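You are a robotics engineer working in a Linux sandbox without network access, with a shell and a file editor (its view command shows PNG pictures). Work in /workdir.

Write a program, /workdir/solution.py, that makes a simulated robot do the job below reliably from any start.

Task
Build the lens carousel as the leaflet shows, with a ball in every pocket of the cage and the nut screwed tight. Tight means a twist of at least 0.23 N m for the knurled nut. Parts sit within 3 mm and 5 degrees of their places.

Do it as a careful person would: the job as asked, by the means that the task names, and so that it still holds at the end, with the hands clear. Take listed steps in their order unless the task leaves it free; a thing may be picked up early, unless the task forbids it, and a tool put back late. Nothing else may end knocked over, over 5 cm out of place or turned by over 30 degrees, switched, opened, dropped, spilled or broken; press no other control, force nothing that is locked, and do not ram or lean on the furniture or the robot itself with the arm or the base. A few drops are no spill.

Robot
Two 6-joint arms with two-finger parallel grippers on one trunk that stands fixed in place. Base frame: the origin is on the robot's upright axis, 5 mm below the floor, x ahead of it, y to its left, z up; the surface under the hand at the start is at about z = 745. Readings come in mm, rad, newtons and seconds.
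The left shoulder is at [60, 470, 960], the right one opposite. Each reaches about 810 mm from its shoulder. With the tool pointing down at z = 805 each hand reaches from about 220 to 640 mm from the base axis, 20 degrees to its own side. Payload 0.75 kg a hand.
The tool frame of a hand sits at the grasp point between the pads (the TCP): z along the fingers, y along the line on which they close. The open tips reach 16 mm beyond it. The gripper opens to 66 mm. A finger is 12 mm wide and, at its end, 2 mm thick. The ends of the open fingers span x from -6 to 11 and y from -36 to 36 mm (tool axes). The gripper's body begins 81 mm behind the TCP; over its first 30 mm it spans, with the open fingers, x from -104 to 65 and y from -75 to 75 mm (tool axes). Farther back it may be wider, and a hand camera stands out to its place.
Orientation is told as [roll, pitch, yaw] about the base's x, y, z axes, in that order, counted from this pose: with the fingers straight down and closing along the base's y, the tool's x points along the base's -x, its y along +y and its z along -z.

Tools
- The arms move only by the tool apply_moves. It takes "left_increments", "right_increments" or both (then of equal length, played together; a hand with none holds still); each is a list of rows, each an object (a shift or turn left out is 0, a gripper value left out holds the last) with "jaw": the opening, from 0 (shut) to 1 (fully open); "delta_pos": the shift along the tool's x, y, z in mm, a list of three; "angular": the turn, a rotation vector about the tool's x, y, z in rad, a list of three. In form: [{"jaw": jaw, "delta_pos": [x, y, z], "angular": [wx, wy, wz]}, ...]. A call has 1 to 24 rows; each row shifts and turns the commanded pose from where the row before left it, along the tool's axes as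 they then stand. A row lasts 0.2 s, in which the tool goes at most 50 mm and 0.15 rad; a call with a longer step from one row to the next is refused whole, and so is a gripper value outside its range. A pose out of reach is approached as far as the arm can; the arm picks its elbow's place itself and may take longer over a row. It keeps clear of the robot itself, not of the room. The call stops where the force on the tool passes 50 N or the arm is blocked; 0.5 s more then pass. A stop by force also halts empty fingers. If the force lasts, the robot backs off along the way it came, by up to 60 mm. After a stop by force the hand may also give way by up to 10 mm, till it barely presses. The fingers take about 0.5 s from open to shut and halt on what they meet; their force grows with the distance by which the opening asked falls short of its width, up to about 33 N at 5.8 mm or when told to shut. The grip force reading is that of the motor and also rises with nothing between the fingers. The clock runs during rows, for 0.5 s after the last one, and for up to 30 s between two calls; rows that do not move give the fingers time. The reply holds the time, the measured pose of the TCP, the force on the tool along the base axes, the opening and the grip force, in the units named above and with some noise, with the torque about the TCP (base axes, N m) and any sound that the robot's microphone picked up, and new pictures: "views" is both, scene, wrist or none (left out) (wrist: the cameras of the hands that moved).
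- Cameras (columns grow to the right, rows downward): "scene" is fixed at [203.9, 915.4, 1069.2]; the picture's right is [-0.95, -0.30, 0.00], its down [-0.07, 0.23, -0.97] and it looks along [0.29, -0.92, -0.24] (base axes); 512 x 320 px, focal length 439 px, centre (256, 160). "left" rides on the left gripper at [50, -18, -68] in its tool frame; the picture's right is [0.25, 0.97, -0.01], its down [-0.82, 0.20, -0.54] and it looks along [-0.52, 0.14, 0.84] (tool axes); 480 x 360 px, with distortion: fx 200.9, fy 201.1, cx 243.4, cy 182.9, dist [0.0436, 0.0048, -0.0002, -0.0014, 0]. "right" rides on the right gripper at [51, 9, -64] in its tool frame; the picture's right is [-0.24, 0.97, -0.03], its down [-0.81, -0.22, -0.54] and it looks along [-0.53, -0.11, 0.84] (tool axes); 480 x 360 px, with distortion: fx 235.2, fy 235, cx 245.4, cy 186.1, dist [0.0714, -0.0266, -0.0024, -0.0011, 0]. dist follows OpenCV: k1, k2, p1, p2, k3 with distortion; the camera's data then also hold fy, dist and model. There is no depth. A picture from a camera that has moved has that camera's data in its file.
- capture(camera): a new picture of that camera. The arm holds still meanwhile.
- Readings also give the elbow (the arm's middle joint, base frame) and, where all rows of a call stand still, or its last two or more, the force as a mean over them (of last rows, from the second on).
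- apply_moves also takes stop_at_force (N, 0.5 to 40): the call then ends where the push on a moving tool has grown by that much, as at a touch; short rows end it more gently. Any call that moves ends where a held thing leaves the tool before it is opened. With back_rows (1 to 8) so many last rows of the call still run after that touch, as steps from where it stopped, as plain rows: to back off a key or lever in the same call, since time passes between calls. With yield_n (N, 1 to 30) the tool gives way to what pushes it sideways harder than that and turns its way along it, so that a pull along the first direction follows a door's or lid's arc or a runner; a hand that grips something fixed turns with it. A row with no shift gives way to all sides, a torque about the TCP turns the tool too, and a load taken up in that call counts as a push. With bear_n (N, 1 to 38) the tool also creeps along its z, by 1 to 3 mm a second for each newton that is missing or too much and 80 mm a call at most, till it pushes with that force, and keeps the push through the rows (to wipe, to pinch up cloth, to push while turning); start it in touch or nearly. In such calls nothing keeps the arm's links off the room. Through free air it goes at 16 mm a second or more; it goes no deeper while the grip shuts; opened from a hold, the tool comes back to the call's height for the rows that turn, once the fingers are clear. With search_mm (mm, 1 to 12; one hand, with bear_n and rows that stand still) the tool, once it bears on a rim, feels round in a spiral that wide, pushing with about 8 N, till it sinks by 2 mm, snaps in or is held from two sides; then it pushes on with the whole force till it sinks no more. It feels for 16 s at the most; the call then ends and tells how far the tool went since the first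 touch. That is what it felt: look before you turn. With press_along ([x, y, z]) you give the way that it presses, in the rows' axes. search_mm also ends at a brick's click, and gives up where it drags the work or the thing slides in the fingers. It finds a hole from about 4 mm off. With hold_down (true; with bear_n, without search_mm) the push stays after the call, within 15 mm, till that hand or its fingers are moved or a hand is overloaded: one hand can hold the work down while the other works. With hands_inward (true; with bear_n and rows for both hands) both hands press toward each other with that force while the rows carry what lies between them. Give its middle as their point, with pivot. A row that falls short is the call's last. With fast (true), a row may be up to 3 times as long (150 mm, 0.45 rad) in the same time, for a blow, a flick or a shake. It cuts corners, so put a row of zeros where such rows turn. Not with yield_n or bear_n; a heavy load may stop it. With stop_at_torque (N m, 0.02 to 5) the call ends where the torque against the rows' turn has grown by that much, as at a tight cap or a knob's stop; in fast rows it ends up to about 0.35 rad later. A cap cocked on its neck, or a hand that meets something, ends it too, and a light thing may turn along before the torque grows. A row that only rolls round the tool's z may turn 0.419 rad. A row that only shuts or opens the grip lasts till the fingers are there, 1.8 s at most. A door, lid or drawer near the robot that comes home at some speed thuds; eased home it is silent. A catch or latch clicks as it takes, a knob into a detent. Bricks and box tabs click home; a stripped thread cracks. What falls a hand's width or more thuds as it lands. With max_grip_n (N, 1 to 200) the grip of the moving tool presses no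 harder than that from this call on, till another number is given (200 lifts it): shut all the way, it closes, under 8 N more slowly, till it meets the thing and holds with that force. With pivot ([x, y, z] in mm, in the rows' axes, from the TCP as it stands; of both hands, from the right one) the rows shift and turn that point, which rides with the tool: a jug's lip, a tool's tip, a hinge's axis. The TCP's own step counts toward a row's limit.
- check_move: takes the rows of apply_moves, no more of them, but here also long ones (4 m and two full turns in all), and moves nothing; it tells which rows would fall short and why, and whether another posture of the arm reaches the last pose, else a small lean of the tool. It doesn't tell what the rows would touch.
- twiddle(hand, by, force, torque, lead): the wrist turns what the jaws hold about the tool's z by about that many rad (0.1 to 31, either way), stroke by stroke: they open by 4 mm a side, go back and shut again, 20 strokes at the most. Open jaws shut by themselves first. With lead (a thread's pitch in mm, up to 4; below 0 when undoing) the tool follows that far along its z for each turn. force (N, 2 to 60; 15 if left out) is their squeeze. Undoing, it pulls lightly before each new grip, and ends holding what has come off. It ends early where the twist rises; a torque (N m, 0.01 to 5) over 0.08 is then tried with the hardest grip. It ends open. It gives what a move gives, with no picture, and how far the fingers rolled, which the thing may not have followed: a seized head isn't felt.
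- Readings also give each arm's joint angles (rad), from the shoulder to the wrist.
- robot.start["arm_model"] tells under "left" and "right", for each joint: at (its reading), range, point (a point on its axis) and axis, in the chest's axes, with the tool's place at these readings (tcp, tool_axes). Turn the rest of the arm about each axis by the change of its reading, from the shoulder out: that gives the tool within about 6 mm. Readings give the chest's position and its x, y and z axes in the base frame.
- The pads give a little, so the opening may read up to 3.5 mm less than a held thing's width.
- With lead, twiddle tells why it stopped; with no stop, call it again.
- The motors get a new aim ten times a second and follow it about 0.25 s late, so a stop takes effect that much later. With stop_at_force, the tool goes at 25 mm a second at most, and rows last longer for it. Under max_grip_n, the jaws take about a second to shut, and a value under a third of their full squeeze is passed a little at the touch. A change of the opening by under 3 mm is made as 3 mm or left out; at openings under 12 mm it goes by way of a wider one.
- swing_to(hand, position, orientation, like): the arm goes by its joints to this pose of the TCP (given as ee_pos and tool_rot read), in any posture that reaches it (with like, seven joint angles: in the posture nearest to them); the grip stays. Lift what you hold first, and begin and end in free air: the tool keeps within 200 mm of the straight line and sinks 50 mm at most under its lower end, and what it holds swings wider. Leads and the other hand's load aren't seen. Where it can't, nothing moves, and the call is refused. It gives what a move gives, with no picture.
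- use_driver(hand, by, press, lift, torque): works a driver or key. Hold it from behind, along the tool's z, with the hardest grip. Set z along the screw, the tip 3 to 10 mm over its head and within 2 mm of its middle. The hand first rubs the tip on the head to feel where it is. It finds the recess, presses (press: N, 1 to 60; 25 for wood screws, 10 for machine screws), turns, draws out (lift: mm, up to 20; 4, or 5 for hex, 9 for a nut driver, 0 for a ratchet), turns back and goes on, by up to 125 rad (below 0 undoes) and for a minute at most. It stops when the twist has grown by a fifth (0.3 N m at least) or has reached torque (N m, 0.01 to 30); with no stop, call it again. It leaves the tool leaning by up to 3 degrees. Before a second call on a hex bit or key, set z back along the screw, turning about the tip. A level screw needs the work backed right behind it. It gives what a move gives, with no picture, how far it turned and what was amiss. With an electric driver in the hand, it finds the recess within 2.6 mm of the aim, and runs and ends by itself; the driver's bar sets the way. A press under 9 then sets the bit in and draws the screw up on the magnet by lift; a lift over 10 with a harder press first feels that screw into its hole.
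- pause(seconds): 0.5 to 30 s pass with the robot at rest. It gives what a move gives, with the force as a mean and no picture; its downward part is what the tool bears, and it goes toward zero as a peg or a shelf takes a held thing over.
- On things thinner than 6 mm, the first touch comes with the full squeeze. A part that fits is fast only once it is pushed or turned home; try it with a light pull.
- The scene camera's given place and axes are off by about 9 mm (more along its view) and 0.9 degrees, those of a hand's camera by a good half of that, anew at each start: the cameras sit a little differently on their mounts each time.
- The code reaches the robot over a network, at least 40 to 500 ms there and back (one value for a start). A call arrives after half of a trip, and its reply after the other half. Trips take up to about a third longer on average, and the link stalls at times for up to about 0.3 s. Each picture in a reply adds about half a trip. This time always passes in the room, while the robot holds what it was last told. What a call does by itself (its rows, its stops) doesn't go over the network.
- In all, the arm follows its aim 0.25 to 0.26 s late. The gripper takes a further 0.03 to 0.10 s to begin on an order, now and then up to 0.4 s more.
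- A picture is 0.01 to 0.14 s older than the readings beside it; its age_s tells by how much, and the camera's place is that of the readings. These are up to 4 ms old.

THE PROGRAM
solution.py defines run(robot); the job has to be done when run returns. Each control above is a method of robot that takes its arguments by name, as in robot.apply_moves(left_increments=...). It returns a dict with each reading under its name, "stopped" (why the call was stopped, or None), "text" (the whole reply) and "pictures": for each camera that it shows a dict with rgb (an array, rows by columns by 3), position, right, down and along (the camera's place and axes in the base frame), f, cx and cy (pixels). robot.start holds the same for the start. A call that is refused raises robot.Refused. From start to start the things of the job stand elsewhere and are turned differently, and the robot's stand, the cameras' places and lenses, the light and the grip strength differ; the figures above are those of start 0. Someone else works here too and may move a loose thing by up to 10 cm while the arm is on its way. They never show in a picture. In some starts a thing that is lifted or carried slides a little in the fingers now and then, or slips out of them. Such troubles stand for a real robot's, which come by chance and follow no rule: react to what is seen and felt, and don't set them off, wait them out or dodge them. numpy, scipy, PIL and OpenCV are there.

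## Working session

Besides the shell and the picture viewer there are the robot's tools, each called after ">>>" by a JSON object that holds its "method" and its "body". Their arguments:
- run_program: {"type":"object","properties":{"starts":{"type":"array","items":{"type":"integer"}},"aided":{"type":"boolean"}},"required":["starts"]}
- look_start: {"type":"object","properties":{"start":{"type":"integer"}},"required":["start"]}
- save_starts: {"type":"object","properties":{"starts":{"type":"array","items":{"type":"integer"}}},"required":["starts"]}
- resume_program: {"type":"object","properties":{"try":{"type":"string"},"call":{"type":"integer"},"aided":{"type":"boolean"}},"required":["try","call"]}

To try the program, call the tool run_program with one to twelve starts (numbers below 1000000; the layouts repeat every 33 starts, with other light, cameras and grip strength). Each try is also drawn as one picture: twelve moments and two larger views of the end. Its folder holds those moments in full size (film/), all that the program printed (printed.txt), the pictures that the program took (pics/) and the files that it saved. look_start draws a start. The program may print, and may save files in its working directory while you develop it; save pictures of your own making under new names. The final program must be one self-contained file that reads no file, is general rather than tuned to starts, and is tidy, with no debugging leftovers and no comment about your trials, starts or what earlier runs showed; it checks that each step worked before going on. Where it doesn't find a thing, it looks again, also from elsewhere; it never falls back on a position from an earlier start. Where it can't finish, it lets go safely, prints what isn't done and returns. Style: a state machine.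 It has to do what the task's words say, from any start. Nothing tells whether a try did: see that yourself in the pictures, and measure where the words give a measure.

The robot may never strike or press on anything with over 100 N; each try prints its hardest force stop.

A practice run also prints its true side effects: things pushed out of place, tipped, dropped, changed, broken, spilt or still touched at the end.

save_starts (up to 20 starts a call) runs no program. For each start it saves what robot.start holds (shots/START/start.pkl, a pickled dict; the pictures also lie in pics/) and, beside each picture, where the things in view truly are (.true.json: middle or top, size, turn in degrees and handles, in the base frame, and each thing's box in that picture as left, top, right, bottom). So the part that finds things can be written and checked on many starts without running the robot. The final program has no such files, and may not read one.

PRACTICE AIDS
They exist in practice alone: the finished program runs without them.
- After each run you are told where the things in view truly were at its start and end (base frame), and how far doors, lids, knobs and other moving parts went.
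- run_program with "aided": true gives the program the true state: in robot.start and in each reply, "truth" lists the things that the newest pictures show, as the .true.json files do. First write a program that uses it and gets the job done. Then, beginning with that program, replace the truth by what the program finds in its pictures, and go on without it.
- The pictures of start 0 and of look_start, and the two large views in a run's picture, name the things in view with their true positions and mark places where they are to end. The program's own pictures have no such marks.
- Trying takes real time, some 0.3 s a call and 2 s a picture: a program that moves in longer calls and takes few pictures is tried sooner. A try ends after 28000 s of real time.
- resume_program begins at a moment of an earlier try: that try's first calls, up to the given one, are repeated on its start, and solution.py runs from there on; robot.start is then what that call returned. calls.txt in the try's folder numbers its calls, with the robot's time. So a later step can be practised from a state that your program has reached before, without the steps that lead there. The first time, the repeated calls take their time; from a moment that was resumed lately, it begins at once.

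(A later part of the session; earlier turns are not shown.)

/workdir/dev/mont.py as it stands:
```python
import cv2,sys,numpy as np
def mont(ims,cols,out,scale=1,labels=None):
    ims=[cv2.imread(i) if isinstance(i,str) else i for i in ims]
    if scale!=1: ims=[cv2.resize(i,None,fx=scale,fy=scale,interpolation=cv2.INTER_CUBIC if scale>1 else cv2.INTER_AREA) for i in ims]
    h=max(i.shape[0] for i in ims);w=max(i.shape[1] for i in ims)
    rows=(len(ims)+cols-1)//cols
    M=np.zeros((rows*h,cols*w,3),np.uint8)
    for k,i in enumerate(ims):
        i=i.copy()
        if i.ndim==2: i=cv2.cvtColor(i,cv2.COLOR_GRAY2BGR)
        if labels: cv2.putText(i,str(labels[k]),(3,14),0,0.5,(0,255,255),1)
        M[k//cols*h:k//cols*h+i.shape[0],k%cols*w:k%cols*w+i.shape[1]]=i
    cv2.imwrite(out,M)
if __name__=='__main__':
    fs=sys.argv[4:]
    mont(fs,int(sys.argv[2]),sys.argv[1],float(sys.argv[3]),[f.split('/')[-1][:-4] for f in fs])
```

>>> {"method": "run_program", "body": {"starts": [183,184,185,186,187,188,189,190,191,192]}}

```text
start 183: the program ran to its end; ended at 1162 s after 827 calls; force stops 0; side effects: none; picture: runs/055_start183/film.png
truly, at the start (base frame, mm): spindle base middle [490.0, 14.0, 789.0], turned -72.0 degrees; grooved race middle [548.0, -190.0, 767.0], turned 119.0 degrees; bronze bush middle [656.0, -328.0, 769.0], turned -97.0 degrees; ball cage middle [574.0, -324.0, 763.0], turned -25.0 degrees; steel ball middle [236.0, 379.0, 764.0], turned 159.0 degrees; steel ball middle [297.0, 341.0, 764.0], turned -1.0 degrees; steel ball middle [290.0, 382.0, 764.0], turned 33.0 degrees; steel ball middle [280.0, 229.0, 769.0], turned -78.0 degrees; steel ball middle [409.0, 207.0, 764.0], turned 100.0 degrees; steel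 ball middle [356.0, 144.0, 764.0], turned 151.0 degrees; steel ball middle [589.0, 329.0, 756.0], turned 146.0 degrees; steel ball middle [334.0, 179.0, 764.0], turned -103.0 degrees; steel ball middle [497.0, 126.0, 756.0], turned -88.0 degrees; thrust disc middle [414.0, -220.0, 762.0], turned -93.0 degrees; acacia platter middle [399.0, 307.0, 769.0], turned -160.0 degrees; knurled nut middle [390.0, -358.0, 764.0], turned 92.0 degrees
truly, at the end (base frame, mm): spindle base middle [418.0, 41.0, 789.0], turned -74.0 degrees; grooved race middle [419.0, 40.0, 767.0], turned 85.0 degrees; ball cage middle [419.0, 41.0, 777.0], turned -11.0 degrees; acacia platter middle [419.0, 41.0, 799.0], turned 147.0 degrees; brass washer middle [418.0, 40.0, 814.0], turned 146.0 degrees; knurled nut middle [418.0, 41.0, 824.0], turned -3.0 degrees; platter board middle [379.0, 282.0, 756.0], turned -78.0 degrees; bearing board middle [493.0, -272.0, 759.0], turned -77.0 degrees
Setback with the ball in drop_in: the ball does not go into its pocket
The carousel is built and the nut is tightened to 0.38 N m.

start 184: the program ran to its end; ended at 1171 s after 752 calls; force stops 0; side effects: none; picture: runs/055_start184/film.png
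truly, at the start (base frame, mm): spindle base middle [460.0, 116.0, 793.0], turned -85.0 degrees; grooved race middle [477.0, -69.0, 770.0], turned 81.0 degrees; bronze bush middle [394.0, -190.0, 781.0], turned -175.0 degrees; ball cage middle [554.0, -242.0, 765.0], turned -39.0 degrees; steel ball middle [337.0, 515.0, 772.0], turned -93.0 degrees; steel ball middle [336.0, 296.0, 767.0], turned 175.0 degrees; steel ball middle [519.0, 260.0, 767.0], turned -20.0 degrees; steel ball middle [363.0, 386.0, 767.0], turned -31.0 degrees; steel ball middle [322.0, 346.0, 767.0], turned -65.0 degrees; steel ball middle [339.0, 466.0, 773.0], turned 144.0 degrees; steel ball middle [438.0, 246.0, 758.0], turned -168.0 degrees; steel ball middle [570.0, 315.0, 767.0], turned -118.0 degrees; steel ball middle [462.0, 294.0, 767.0], turned 32.0 degrees; thrust disc middle [339.0, -71.0, 765.0], turned -162.0 degrees; acacia platter middle [473.0, 417.0, 772.0], turned 139.0 degrees; brass washer middle [377.0, -252.0, 767.0], turned 118.0 degrees
truly, at the end (base frame, mm): spindle base middle [321.0, 102.0, 793.0], turned -62.0 degrees; grooved race middle [321.0, 102.0, 770.0], turned 69.0 degrees; ball cage middle [322.0, 102.0, 780.0], turned 0.0 degrees; acacia platter middle [322.0, 103.0, 804.0], turned 90.0 degrees; brass washer middle [321.0, 102.0, 820.0], turned 88.0 degrees; knurled nut middle [321.0, 102.0, 830.0], turned -162.0 degrees; platter board middle [446.0, 396.0, 758.0], turned -93.0 degrees
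The carousel is built and the nut is tightened to 0.36 N m.

start 185: the program ran to its end; ended at 965 s after 706 calls; force stops 0; side effects: none; picture: runs/055_start185/film.png
truly, at the start (base frame, mm): spindle base middle [501.0, 70.0, 778.0], turned -96.0 degrees; grooved race middle [551.0, -127.0, 756.0], turned -79.0 degrees; bronze bush middle [485.0, -206.0, 767.0], turned 19.0 degrees; ball cage middle [658.0, -268.0, 750.0], turned 42.0 degrees; steel ball middle [294.0, 268.0, 753.0], turned 102.0 degrees; steel ball middle [286.0, 236.0, 759.0], turned -9.0 degrees; steel ball middle [335.0, 157.0, 753.0], turned -158.0 degrees; steel ball middle [241.0, 377.0, 759.0], turned 88.0 degrees; steel ball middle [271.0, 201.0, 753.0], turned -44.0 degrees; steel ball middle [441.0, 233.0, 753.0], turned -119.0 degrees; steel ball middle [532.0, 222.0, 753.0], turned 104.0 degrees; steel ball middle [399.0, 188.0, 758.0], turned 166.0 degrees; steel ball middle [439.0, 190.0, 753.0], turned -164.0 degrees; thrust disc middle [415.0, -155.0, 751.0], turned 145.0 degrees; acacia platter middle [395.0, 330.0, 758.0], turned 129.0 degrees; brass washer middle [478.0, -322.0, 754.0], turned 84.0 degrees
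truly, at the end (base frame, mm): spindle base middle [412.0, 46.0, 778.0], turned -100.0 degrees; grooved race middle [412.0, 46.0, 756.0], turned -38.0 degrees; ball cage middle [412.0, 46.0, 766.0], turned 65.0 degrees; acacia platter middle [412.0, 46.0, 789.0], turned 89.0 degrees; brass washer middle [412.0, 45.0, 804.0], turned 110.0 degrees; knurled nut middle [412.0, 46.0, 814.0], turned 171.0 degrees; platter board middle [378.0, 303.0, 745.0], turned -73.0 degrees; bearing board middle [494.0, -210.0, 748.0], turned -78.0 degrees
The carousel is built and the nut is tightened to 0.36 N m.

start 186: the program ran to its end; ended at 999 s after 720 calls; force stops 0; side effects: none; picture: runs/055_start186/film.png
truly, at the start (base frame, mm): spindle base middle [465.0, 47.0, 785.0], turned -73.0 degrees; grooved race middle [509.0, -148.0, 765.0], turned -105.0 degrees; bronze bush middle [603.0, -271.0, 766.0], turned 169.0 degrees; ball cage middle [520.0, -281.0, 761.0], turned 96.0 degrees; steel ball middle [315.0, 299.0, 762.0], turned -3.0 degrees; steel ball middle [465.0, 194.0, 762.0], turned 8.0 degrees; steel ball middle [331.0, 270.0, 762.0], turned -96.0 degrees; steel ball middle [417.0, 140.0, 754.0], turned 168.0 degrees; steel ball middle [350.0, 150.0, 762.0], turned -93.0 degrees; steel ball middle [530.0, 253.0, 762.0], turned -108.0 degrees; steel ball middle [438.0, 206.0, 762.0], turned 77.0 degrees; steel ball middle [336.0, 182.0, 767.0], turned 71.0 degrees; steel ball middle [523.0, 236.0, 762.0], turned 12.0 degrees; thrust disc middle [387.0, -160.0, 760.0], turned 162.0 degrees; acacia platter middle [428.0, 313.0, 766.0], turned -173.0 degrees; brass washer middle [423.0, -319.0, 762.0], turned 92.0 degrees
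truly, at the end (base frame, mm): spindle base middle [360.0, 15.0, 785.0], turned -109.0 degrees; grooved race middle [361.0, 15.0, 765.0], turned -91.0 degrees; acacia platter middle [360.0, 14.0, 794.0], turned 115.0 degrees; brass washer middle [360.0, 14.0, 809.0], turned 95.0 degrees; knurled nut middle [360.0, 15.0, 818.0], turned -168.0 degrees; platter board middle [412.0, 287.0, 754.0], turned -72.0 degrees; bearing board middle [450.0, -222.0, 757.0], turned -87.0 degrees
The carousel is built and the nut is tightened to 0.37 N m.

start 187: the program ran to its end; ended at 1223 s after 723 calls; force stops 0; side effects: none; picture: runs/055_start187/film.png
truly, at the start (base frame, mm): spindle base middle [466.0, 51.0, 777.0], turned -77.0 degrees; grooved race middle [577.0, -143.0, 754.0], turned 92.0 degrees; bronze bush middle [513.0, -244.0, 765.0], turned 44.0 degrees; ball cage middle [701.0, -343.0, 749.0], turned 154.0 degrees; steel ball middle [435.0, 224.0, 750.0], turned 45.0 degrees; steel ball middle [334.0, 168.0, 750.0], turned 101.0 degrees; steel ball middle [292.0, 371.0, 750.0], turned 97.0 degrees; steel ball middle [313.0, 315.0, 750.0], turned 142.0 degrees; steel ball middle [316.0, 203.0, 750.0], turned 154.0 degrees; steel ball middle [353.0, 182.0, 755.0], turned -79.0 degrees; steel ball middle [395.0, 213.0, 750.0], turned -109.0 degrees; steel ball middle [316.0, 262.0, 750.0], turned 99.0 degrees; steel ball middle [521.0, 220.0, 757.0], turned -22.0 degrees; thrust disc middle [441.0, -187.0, 748.0], turned 5.0 degrees; acacia platter middle [421.0, 343.0, 755.0], turned -55.0 degrees; brass washer middle [522.0, -358.0, 751.0], turned 116.0 degrees
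truly, at the end (base frame, mm): spindle base middle [410.0, 33.0, 777.0], turned -84.0 degrees; grooved race middle [410.0, 34.0, 754.0], turned 111.0 degrees; ball cage middle [410.0, 34.0, 764.0], turned 179.0 degrees; acacia platter middle [409.0, 33.0, 788.0], turned -97.0 degrees; brass washer middle [410.0, 33.0, 805.0], turned 147.0 degrees; knurled nut middle [410.0, 33.0, 815.0], turned -150.0 degrees; platter board middle [400.0, 316.0, 741.0], turned -79.0 degrees; bearing board middle [527.0, -239.0, 745.0], turned -73.0 degrees
Setback with the ball in drop_in: the ball does not go into its pocket
The carousel is built and the nut is tightened to 0.35 N m.

start 188: the program ran to its end; ended at 977 s after 715 calls; force stops 0; side effects: none; picture: runs/055_start188/film.png
truly, at the start (base frame, mm): spindle base middle [526.0, 97.0, 790.0], turned -84.0 degrees; grooved race middle [511.0, -74.0, 768.0], turned -72.0 degrees; bronze bush middle [344.0, -285.0, 779.0], turned -13.0 degrees; ball cage middle [546.0, -293.0, 762.0], turned 77.0 degrees; steel ball middle [419.0, 438.0, 765.0], turned -162.0 degrees; steel ball middle [431.0, 415.0, 770.0], turned -93.0 degrees; steel ball middle [468.0, 405.0, 765.0], turned -154.0 degrees; steel ball middle [412.0, 313.0, 765.0], turned -31.0 degrees; steel ball middle [618.0, 254.0, 765.0], turned 75.0 degrees; steel ball middle [653.0, 243.0, 765.0], turned 111.0 degrees; steel ball middle [525.0, 219.0, 765.0], turned -98.0 degrees; steel ball middle [454.0, 258.0, 765.0], turned -119.0 degrees; steel ball middle [640.0, 210.0, 765.0], turned -117.0 degrees; thrust disc middle [375.0, -87.0, 763.0], turned 148.0 degrees; acacia platter middle [562.0, 368.0, 770.0], turned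 158.0 degrees; brass washer middle [419.0, -255.0, 766.0], turned 66.0 degrees
truly, at the end (base frame, mm): spindle base middle [384.0, 87.0, 790.0], turned -37.0 degrees; grooved race middle [385.0, 86.0, 768.0], turned -80.0 degrees; ball cage middle [385.0, 88.0, 778.0], turned 113.0 degrees; acacia platter middle [385.0, 87.0, 800.0], turned 115.0 degrees; brass washer middle [384.0, 86.0, 816.0], turned 44.0 degrees; knurled nut middle [384.0, 87.0, 825.0], turned -180.0 degrees; platter board middle [537.0, 349.0, 757.0], turned -93.0 degrees
The carousel is built and the nut is tightened to 0.36 N m.

start 189: the program ran to its end; ended at 1130 s after 875 calls; force stops 0; side effects: none; picture: runs/055_start189/film.png
truly, at the start (base frame, mm): spindle base middle [456.0, 43.0, 787.0], turned -90.0 degrees; grooved race middle [478.0, -189.0, 765.0], turned -97.0 degrees; bronze bush middle [307.0, -270.0, 776.0], turned -125.0 degrees; ball cage middle [490.0, -361.0, 761.0], turned -108.0 degrees; steel ball middle [562.0, 193.0, 762.0], turned 117.0 degrees; steel ball middle [431.0, 423.0, 762.0], turned -70.0 degrees; steel ball middle [445.0, 222.0, 762.0], turned -127.0 degrees; steel ball middle [389.0, 402.0, 762.0], turned 78.0 degrees; steel ball middle [332.0, 249.0, 767.0], turned -101.0 degrees; steel ball middle [339.0, 206.0, 762.0], turned -33.0 degrees; steel ball middle [595.0, 200.0, 753.0], turned 56.0 degrees; steel ball middle [426.0, 157.0, 753.0], turned -131.0 degrees; steel ball middle [475.0, 206.0, 762.0], turned 29.0 degrees; thrust disc middle [343.0, -150.0, 760.0], turned 42.0 degrees; acacia platter middle [485.0, 320.0, 767.0], turned 7.0 degrees; brass washer middle [320.0, -327.0, 763.0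], turned -91.0 degrees
truly, at the end (base frame, mm): spindle base middle [396.0, 23.0, 787.0], turned -77.0 degrees; grooved race middle [396.0, 24.0, 765.0], turned -37.0 degrees; acacia platter middle [397.0, 23.0, 798.0], turned -24.0 degrees; brass washer middle [397.0, 23.0, 814.0], turned -120.0 degrees; knurled nut middle [396.0, 23.0, 823.0], turned -64.0 degrees; platter board middle [457.0, 303.0, 754.0], turned -101.0 degrees; bearing board middle [388.0, -238.0, 757.0], turned -106.0 degrees
Setback with the cage in thread_on: the cage does not go on
The carousel is built and the nut is tightened to 0.35 N m.

start 190: the program ran to its end; ended at 1209 s after 693 calls; force stops 0; side effects: none; picture: runs/055_start190/film.png
truly, at the start (base frame, mm): spindle base middle [524.0, 30.0, 784.0], turned -62.0 degrees; grooved race middle [613.0, -174.0, 762.0], turned -92.0 degrees; bronze bush middle [536.0, -265.0, 773.0], turned 152.0 degrees; ball cage middle [637.0, -316.0, 757.0], turned 76.0 degrees; steel ball middle [358.0, 372.0, 759.0], turned 40.0 degrees; steel ball middle [395.0, 216.0, 759.0], turned -20.0 degrees; steel ball middle [333.0, 163.0, 759.0], turned 177.0 degrees; steel ball middle [531.0, 257.0, 759.0], turned -58.0 degrees; steel ball middle [481.0, 204.0, 759.0], turned 20.0 degrees; steel ball middle [431.0, 163.0, 765.0], turned 57.0 degrees; steel ball middle [404.0, 273.0, 759.0], turned -100.0 degrees; steel ball middle [560.0, 262.0, 759.0], turned 99.0 degrees; steel ball middle [372.0, 326.0, 759.0], turned 79.0 degrees; thrust disc middle [473.0, -201.0, 757.0], turned 26.0 degrees; acacia platter middle [535.0, 373.0, 764.0], turned -79.0 degrees; knurled nut middle [457.0, -296.0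, 759.0], turned -46.0 degrees
truly, at the end (base frame, mm): spindle base middle [409.0, 37.0, 784.0], turned -49.0 degrees; grooved race middle [409.0, 37.0, 762.0], turned -62.0 degrees; ball cage middle [409.0, 37.0, 772.0], turned 117.0 degrees; acacia platter middle [410.0, 37.0, 795.0], turned -117.0 degrees; brass washer middle [409.0, 37.0, 811.0], turned 123.0 degrees; knurled nut middle [409.0, 37.0, 821.0], turned -149.0 degrees; platter board middle [432.0, 286.0, 750.0], turned -86.0 degrees; bearing board middle [553.0, -259.0, 753.0], turned -79.0 degrees
The carousel is built and the nut is tightened to 0.35 N m.

start 191: the program ran to its end; ended at 956 s after 737 calls; force stops 0; side effects: none; picture: runs/055_start191/film.png
truly, at the start (base frame, mm): spindle base middle [456.0, 29.0, 785.0], turned -112.0 degrees; grooved race middle [479.0, -173.0, 762.0], turned 64.0 degrees; bronze bush middle [228.0, -300.0, 774.0], turned 49.0 degrees; ball cage middle [332.0, -139.0, 757.0], turned 27.0 degrees; steel ball middle [559.0, 147.0, 759.0], turned 120.0 degrees; steel ball middle [421.0, 346.0, 759.0], turned 15.0 degrees; steel ball middle [420.0, 412.0, 759.0], turned -116.0 degrees; steel ball middle [377.0, 285.0, 764.0], turned -101.0 degrees; steel ball middle [398.0, 232.0, 759.0], turned 88.0 degrees; steel ball middle [525.0, 189.0, 759.0], turned 178.0 degrees; steel ball middle [564.0, 85.0, 749.0], turned -24.0 degrees; steel ball middle [575.0, 189.0, 759.0], turned 18.0 degrees; steel ball middle [605.0, 173.0, 759.0], turned -178.0 degrees; thrust disc middle [444.0, -317.0, 756.0], turned -101.0 degrees; acacia platter middle [532.0, 311.0, 764.0], turned -57.0 degrees; brass washer middle [323.0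, -330.0, 759.0], turned -108.0 degrees
truly, at the end (base frame, mm): spindle base middle [375.0, 31.0, 785.0], turned -101.0 degrees; grooved race middle [375.0, 31.0, 762.0], turned 23.0 degrees; ball cage middle [375.0, 31.0, 772.0], turned 29.0 degrees; acacia platter middle [376.0, 31.0, 797.0], turned -96.0 degrees; brass washer middle [375.0, 31.0, 814.0], turned -95.0 degrees; knurled nut middle [375.0, 31.0, 824.0], turned -106.0 degrees; bearing board middle [388.0, -229.0, 753.0], turned -102.0 degrees; platter board middle [502.0, 293.0, 750.0], turned -102.0 degrees
The carousel is built and the nut is tightened to 0.36 N m.

start 192: the program ran to its end; ended at 942 s after 736 calls; force stops 0; side effects: none; picture: runs/055_start192/film.png
truly, at the start (base frame, mm): spindle base middle [443.0, 14.0, 781.0], turned -113.0 degrees; grooved race middle [493.0, -155.0, 759.0], turned 92.0 degrees; bronze bush middle [403.0, -267.0, 770.0], turned 25.0 degrees; ball cage middle [572.0, -301.0, 754.0], turned 136.0 degrees; steel ball middle [345.0, 397.0, 756.0], turned 84.0 degrees; steel ball middle [357.0, 343.0, 761.0], turned -93.0 degrees; steel ball middle [372.0, 277.0, 756.0], turned 109.0 degrees; steel ball middle [543.0, 195.0, 756.0], turned 59.0 degrees; steel ball middle [368.0, 205.0, 756.0], turned -2.0 degrees; steel ball middle [499.0, 236.0, 756.0], turned -160.0 degrees; steel ball middle [443.0, 163.0, 761.0], turned -94.0 degrees; steel ball middle [587.0, 249.0, 756.0], turned 155.0 degrees; steel ball middle [590.0, 165.0, 756.0], turned 179.0 degrees; thrust disc middle [359.0, -160.0, 754.0], turned 51.0 degrees; acacia platter middle [502.0, 393.0, 761.0], turned 108.0 degrees; brass washer middle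 [394.0, -332.0, 757.0], turned 111.0 degrees
truly, at the end (base frame, mm): spindle base middle [402.0, 40.0, 781.0], turned -115.0 degrees; grooved race middle [403.0, 39.0, 759.0], turned 61.0 degrees; acacia platter middle [402.0, 39.0, 791.0], turned 58.0 degrees; brass washer middle [403.0, 40.0, 807.0], turned 122.0 degrees; knurled nut middle [402.0, 40.0, 816.0], turned -107.0 degrees; platter board middle [465.0, 273.0, 748.0], turned -93.0 degrees; bearing board middle [428.0, -227.0, 751.0], turned -88.0 degrees
The carousel is built and the nut is tightened to 0.36 N m.
```

```bash
cd /workdir && cat dev/cages2.py; OMP_NUM_THREADS=1 python dev/cages2.py 055 183:418:41:767 184:321:102:770 185:412:46:756 186:360:15:765 187:410:33:754 188:384:87:768 189:396:23:765 190:409:37:762 191:375:31:762 192:402:40:759; ls runs/055_start183/film
```

```text
# cages2.py NNN start:x:y:z ... : the last two close pictures of the white cage on the base, rectified and merged (final builds)
import sys,glob,json,numpy as np,cv2
sys.path.insert(0,'/workdir/dev');from mont import mont
ims=[];lab=[];g=np.arange(-72,72,.65);X,Y=np.meshgrid(g,g);R=np.hypot(X,Y)
for a in sys.argv[2:]:
    s,x,y,z=map(int,a.split(':'));got=[]
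    for f in sorted(glob.glob(f'/workdir/runs/{sys.argv[1]}_start{s}/pics/*.json'),key=lambda f:-int(f.split('/')[-1].split('_')[0])):
        c=json.load(open(f));e=np.array(c['position'])
        if 'dist' not in c or not 140<np.linalg.norm(e-[x,y,z])<240: continue
        P=(np.dstack([X+x,Y+y,0*X+z+12])-e)@np.array([c['right'],c['down'],c['along']]).T
        px=cv2.projectPoints(P.reshape(-1,3),np.zeros(3),np.zeros(3),np.array([[c['f'],0,c['cx']],[0,c['fy'],c['cy']],[0,0,1]]),np.array(c['dist'],float))[0].reshape(*X.shape,2).astype(np.float32)
        im=cv2.imread(f[:-4]+'png');t=cv2.remap(im,px,None,cv2.INTER_CUBIC)
        v=t[(R>20)&(R<32)].astype(float);white=(v.mean(1)>1.15*np.median(im))&(v.min(1)>.68*v.max(1))
        w=t[(R>40)&(R<50)].mean(1);busy=np.percentile(abs(cv2.Laplacian(cv2.blur(t.mean(2),(3,3)),-1))[(R>38)&(R<52)],70)
        if white.mean()>.5 and busy>2.2: got.append(t)
        if len(got)==2: break
    ims+=got;lab+=[str(s)]*len(got)
mont(ims,6,'/workdir/tmp/m.png',0.9,lab)
00_0s.png
01_37s.png
02_103s.png
03_147s.png
04_205s.png
05_287s.png
06_393s.png
07_540s.png
08_740s.png
09_867s.png
10_1016s.png
11_1162s.png
```

View /workdir/tmp/m.png

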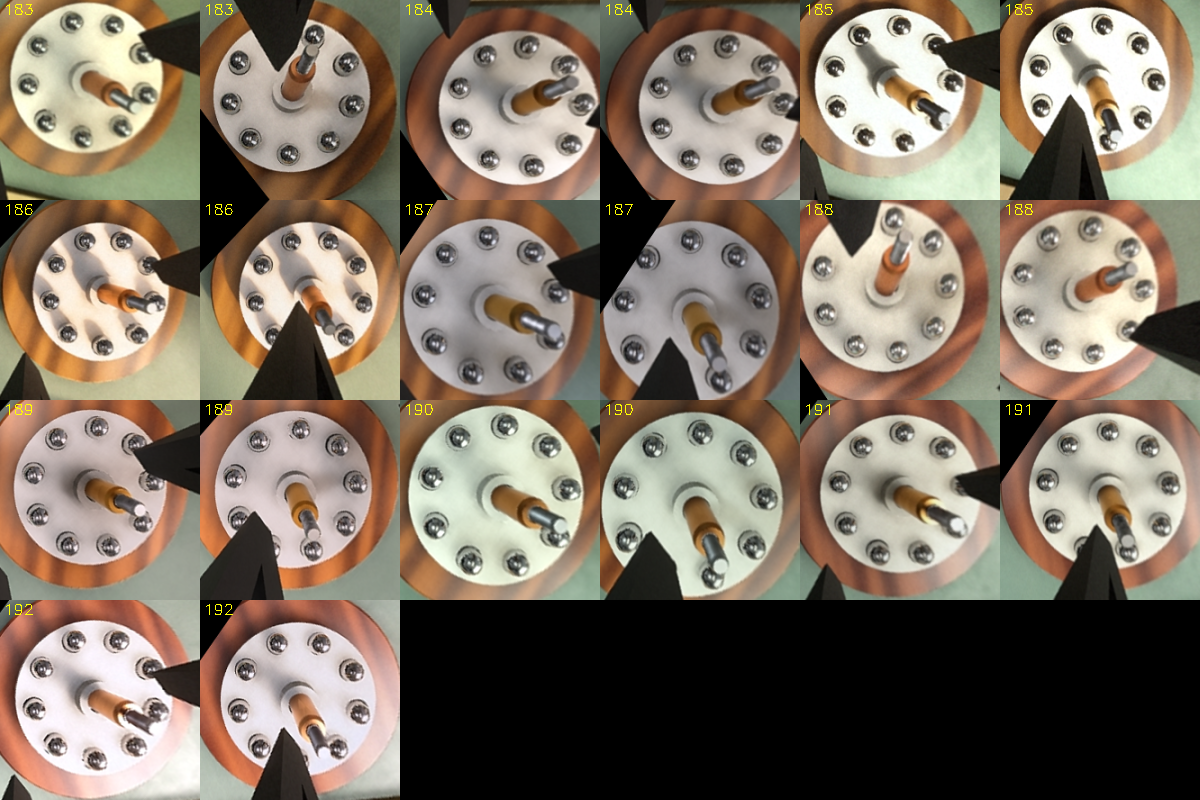

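```bash
cd /workdir; cmp solution.py runs/055_start183/solution.py && echo "same file as run"; python dev/lint.py; grep -nE '#D|log\(|truth|open\(|pickle|start [0-9]|trial[s ]' solution.py | grep -v 'np.log' ; grep -nE '^\s*#|  # ' solution.py | cut -c1-150; cat runs/055_start*/printed.txt | sort | uniq -c; python dev/mont.py tmp/m.png 4 0.7 runs/055_start*/film/11_*.png
```

```text
same file as run
undefined set()
762:            trial = part.changed(y)
19:PLATFORM_FRONT, PLATFORM_TOP = 189.0, 846.0  # of what the arms stand on, with a margin
31:# ---------------------------------------------------------------- geometry
80:# ---------------------------------------------------------------- arms
82:# Points on the open fingers, the gripper's body, the camera and the handle, in the tool frame.
107:        self.error = np.zeros(9)  # joint offsets in hundredths of a rad, then the stand's shift
108:        self.trim = np.zeros(6)  # what the command must exceed the goal by: shift, then turn
109:        self.flank = np.zeros(6)  # the side of its play that each joint was last driven to
110:        self.bend = np.zeros(6)  # how far the joints are sent on in order to press
331:# ---------------------------------------------------------------- cameras
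333:# Corners of a finger in the tool frame, with y counted outward from its pad.
336:# Stretches of its silhouette: two corners, and the shares of the way between them that are used.
339:# Log red, green and blue to brightness, redness and yellowness.
341:PAPER_TINT = 0.055, 0.105  # redness and yellowness
370:        self.acuity = 0.3  # the fine contrast with which it shows a polished ball
371:        self.cast = np.ones(3, np.float32)  # its gains for red, green and blue in this light
540:# ---------------------------------------------------------------- parts
546:    tubes: tuple  # coaxial bodies: outer radius, inner radius, bottom, top
547:    rims: tuple  # circles that show as edges: radius, height; the first two are the plainest
548:    colours: tuple = ()  # circles of known colour: radius, height, colour
563:# Lowest and highest brightness (against the picture's median), redness and yellowness.
1002:# ---------------------------------------------------------------- the table
1004:# The order of assembly, and the height of each part's foot over the table once it is seated.
1010:PERCHES = np.array([0, 9, 16])  # heights at which things lie: the table, a board, rails or a peg
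1011:SPARKLE_LIMIT = 0.43  # between an empty pocket and a filled one
1012:MOST_TRIES = 3  # at one place, between two surveys
1049:        self.tried = []  # the parts that a hand has gone for since the last survey
1050:        self.leeway = 5.0  # how far beyond the table's outline a part may seem to lie
1274:# ---------------------------------------------------------------- hands
1279:    width: float  # of what is between the pads
1280:    height: float  # of the fingertips' lowest corner over the part's foot, or over a toppled part's middle
1281:    room: float  # how much wider the jaws open to take it
1282:    aside: float = 0.0  # how far from its axis it is taken
1290:UTMOST_LEANS = -0.64, 1.0  # at which the gripper stays off the table while it holds the upright bush
1291:REGRIP = 3.0  # the cost of having to take a part twice
1319:        self.load = None  # the part that is held, placed in the fingertips' frame
1320:        self.source = None  # while it can be put back: that part as it lay, and the hand's axes when it took it
1321:        self.lifting_reach = 535.0  # of the wrist; beyond it the shoulder may be too weak for a wide part
1462:        self.load.foot[1] = (part.foot - tip) @ axes[:, 1]  # the jaws have centred it
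1543:# ---------------------------------------------------------------- the job
1545:# Where the left hand takes its survey pictures: x, y, z, heading and lean. The right one mirrors them.
1550:# The rims that each part has to pass on its way down, and the height at which it is let go.
1555:SNUG, TIGHT = 0.1, 0.23  # N m
1557:FAILED_MEASUREMENTS = (ArithmeticError, LookupError, ValueError, cv2.error)  # as when a view shows too little
1567:        self.part = self.plan = None  # the part in work and how it is held
1568:        self.hint = None  # where the part that is wanted next was last known to be
1569:        self.searched, self.taken = [], []  # the spots where it has been sought, and the parts as they were picked up
1570:        self.doubt = None  # a pocket that has to be felt
1571:        self.watched = None  # the base as the parked hand last saw it
1574:        self.twist = None  # that the nut has held, once it is tight
1717:            # A washer that is cocked on the spindle's tip hardly shows, so the fingers try it in any case.
1860:        # The race is held by its upper edge so that it can enter the boss; if that has failed, it is taken deeper.
1908:            # These hide the base from their own hand, but the other one sees whether it has moved.
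1949:        hand.source = None  # lifting it now might draw the bush out with it
1965:            # It sinks so little that the spindle's height has to be known by touch.
1973:            # The inner finger lands on the boss, so the race can only be rubbed into its lead-in.
2025:            # It binds high on the thread, so it is undone a little before the next strokes.
      2 Setback with the ball in drop_in: the ball does not go into its pocket
      1 Setback with the cage in thread_on: the cage does not go on
      3 The carousel is built and the nut is tightened to 0.35 N m.
      5 The carousel is built and the nut is tightened to 0.36 N m.
      1 The carousel is built and the nut is tightened to 0.37 N m.
      1 The carousel is built and the nut is tightened to 0.38 N m.
```

View /workdir/tmp/m.png

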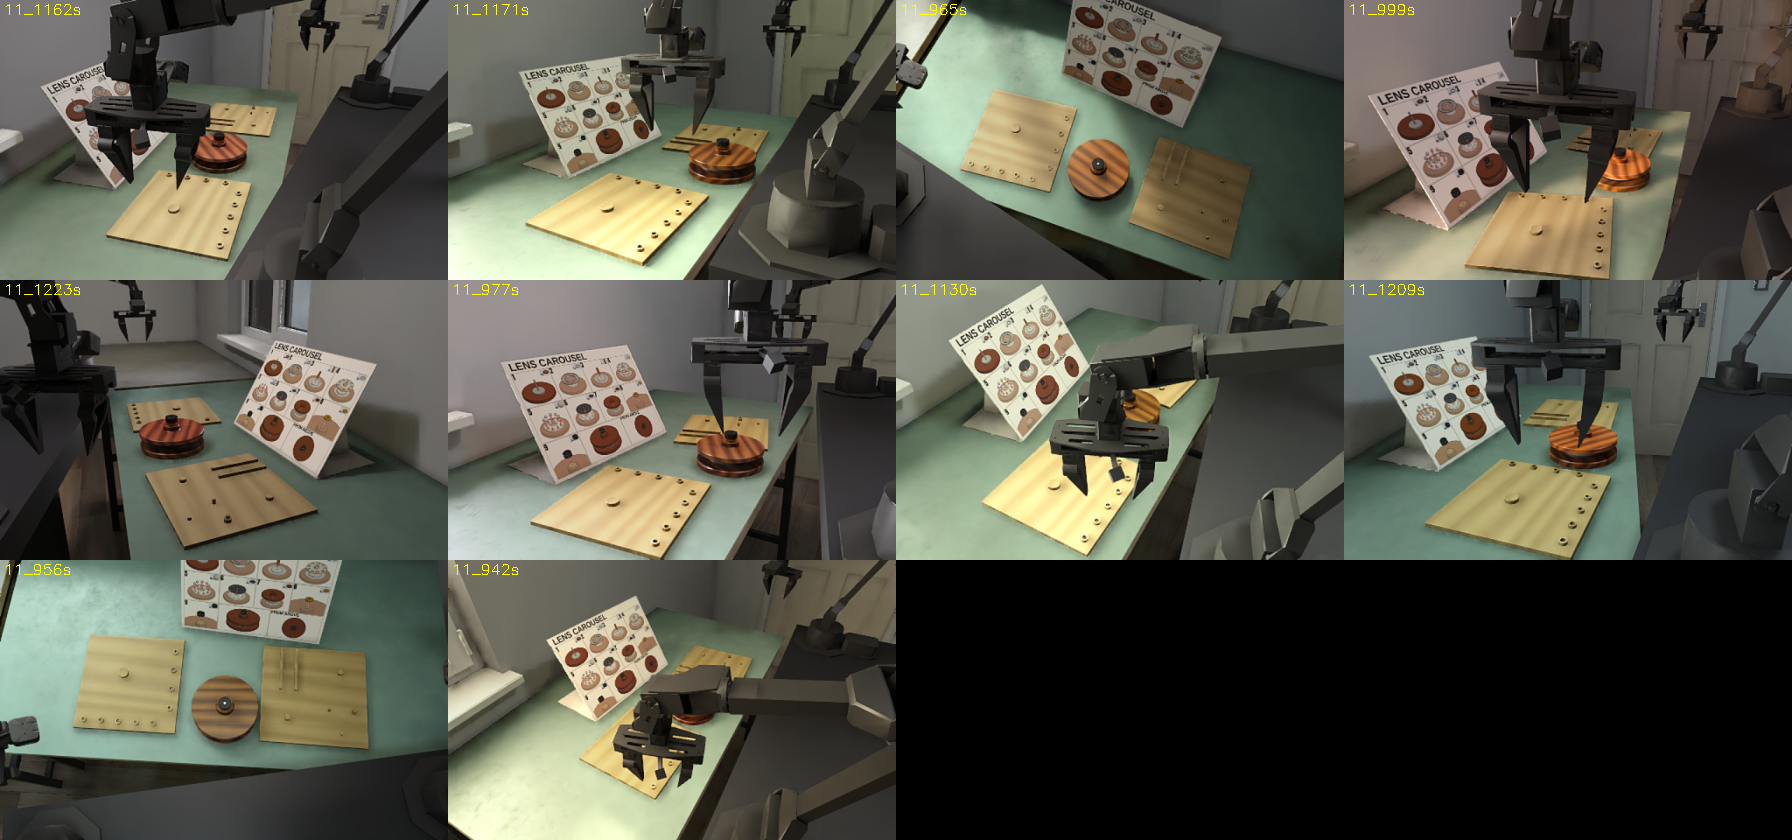

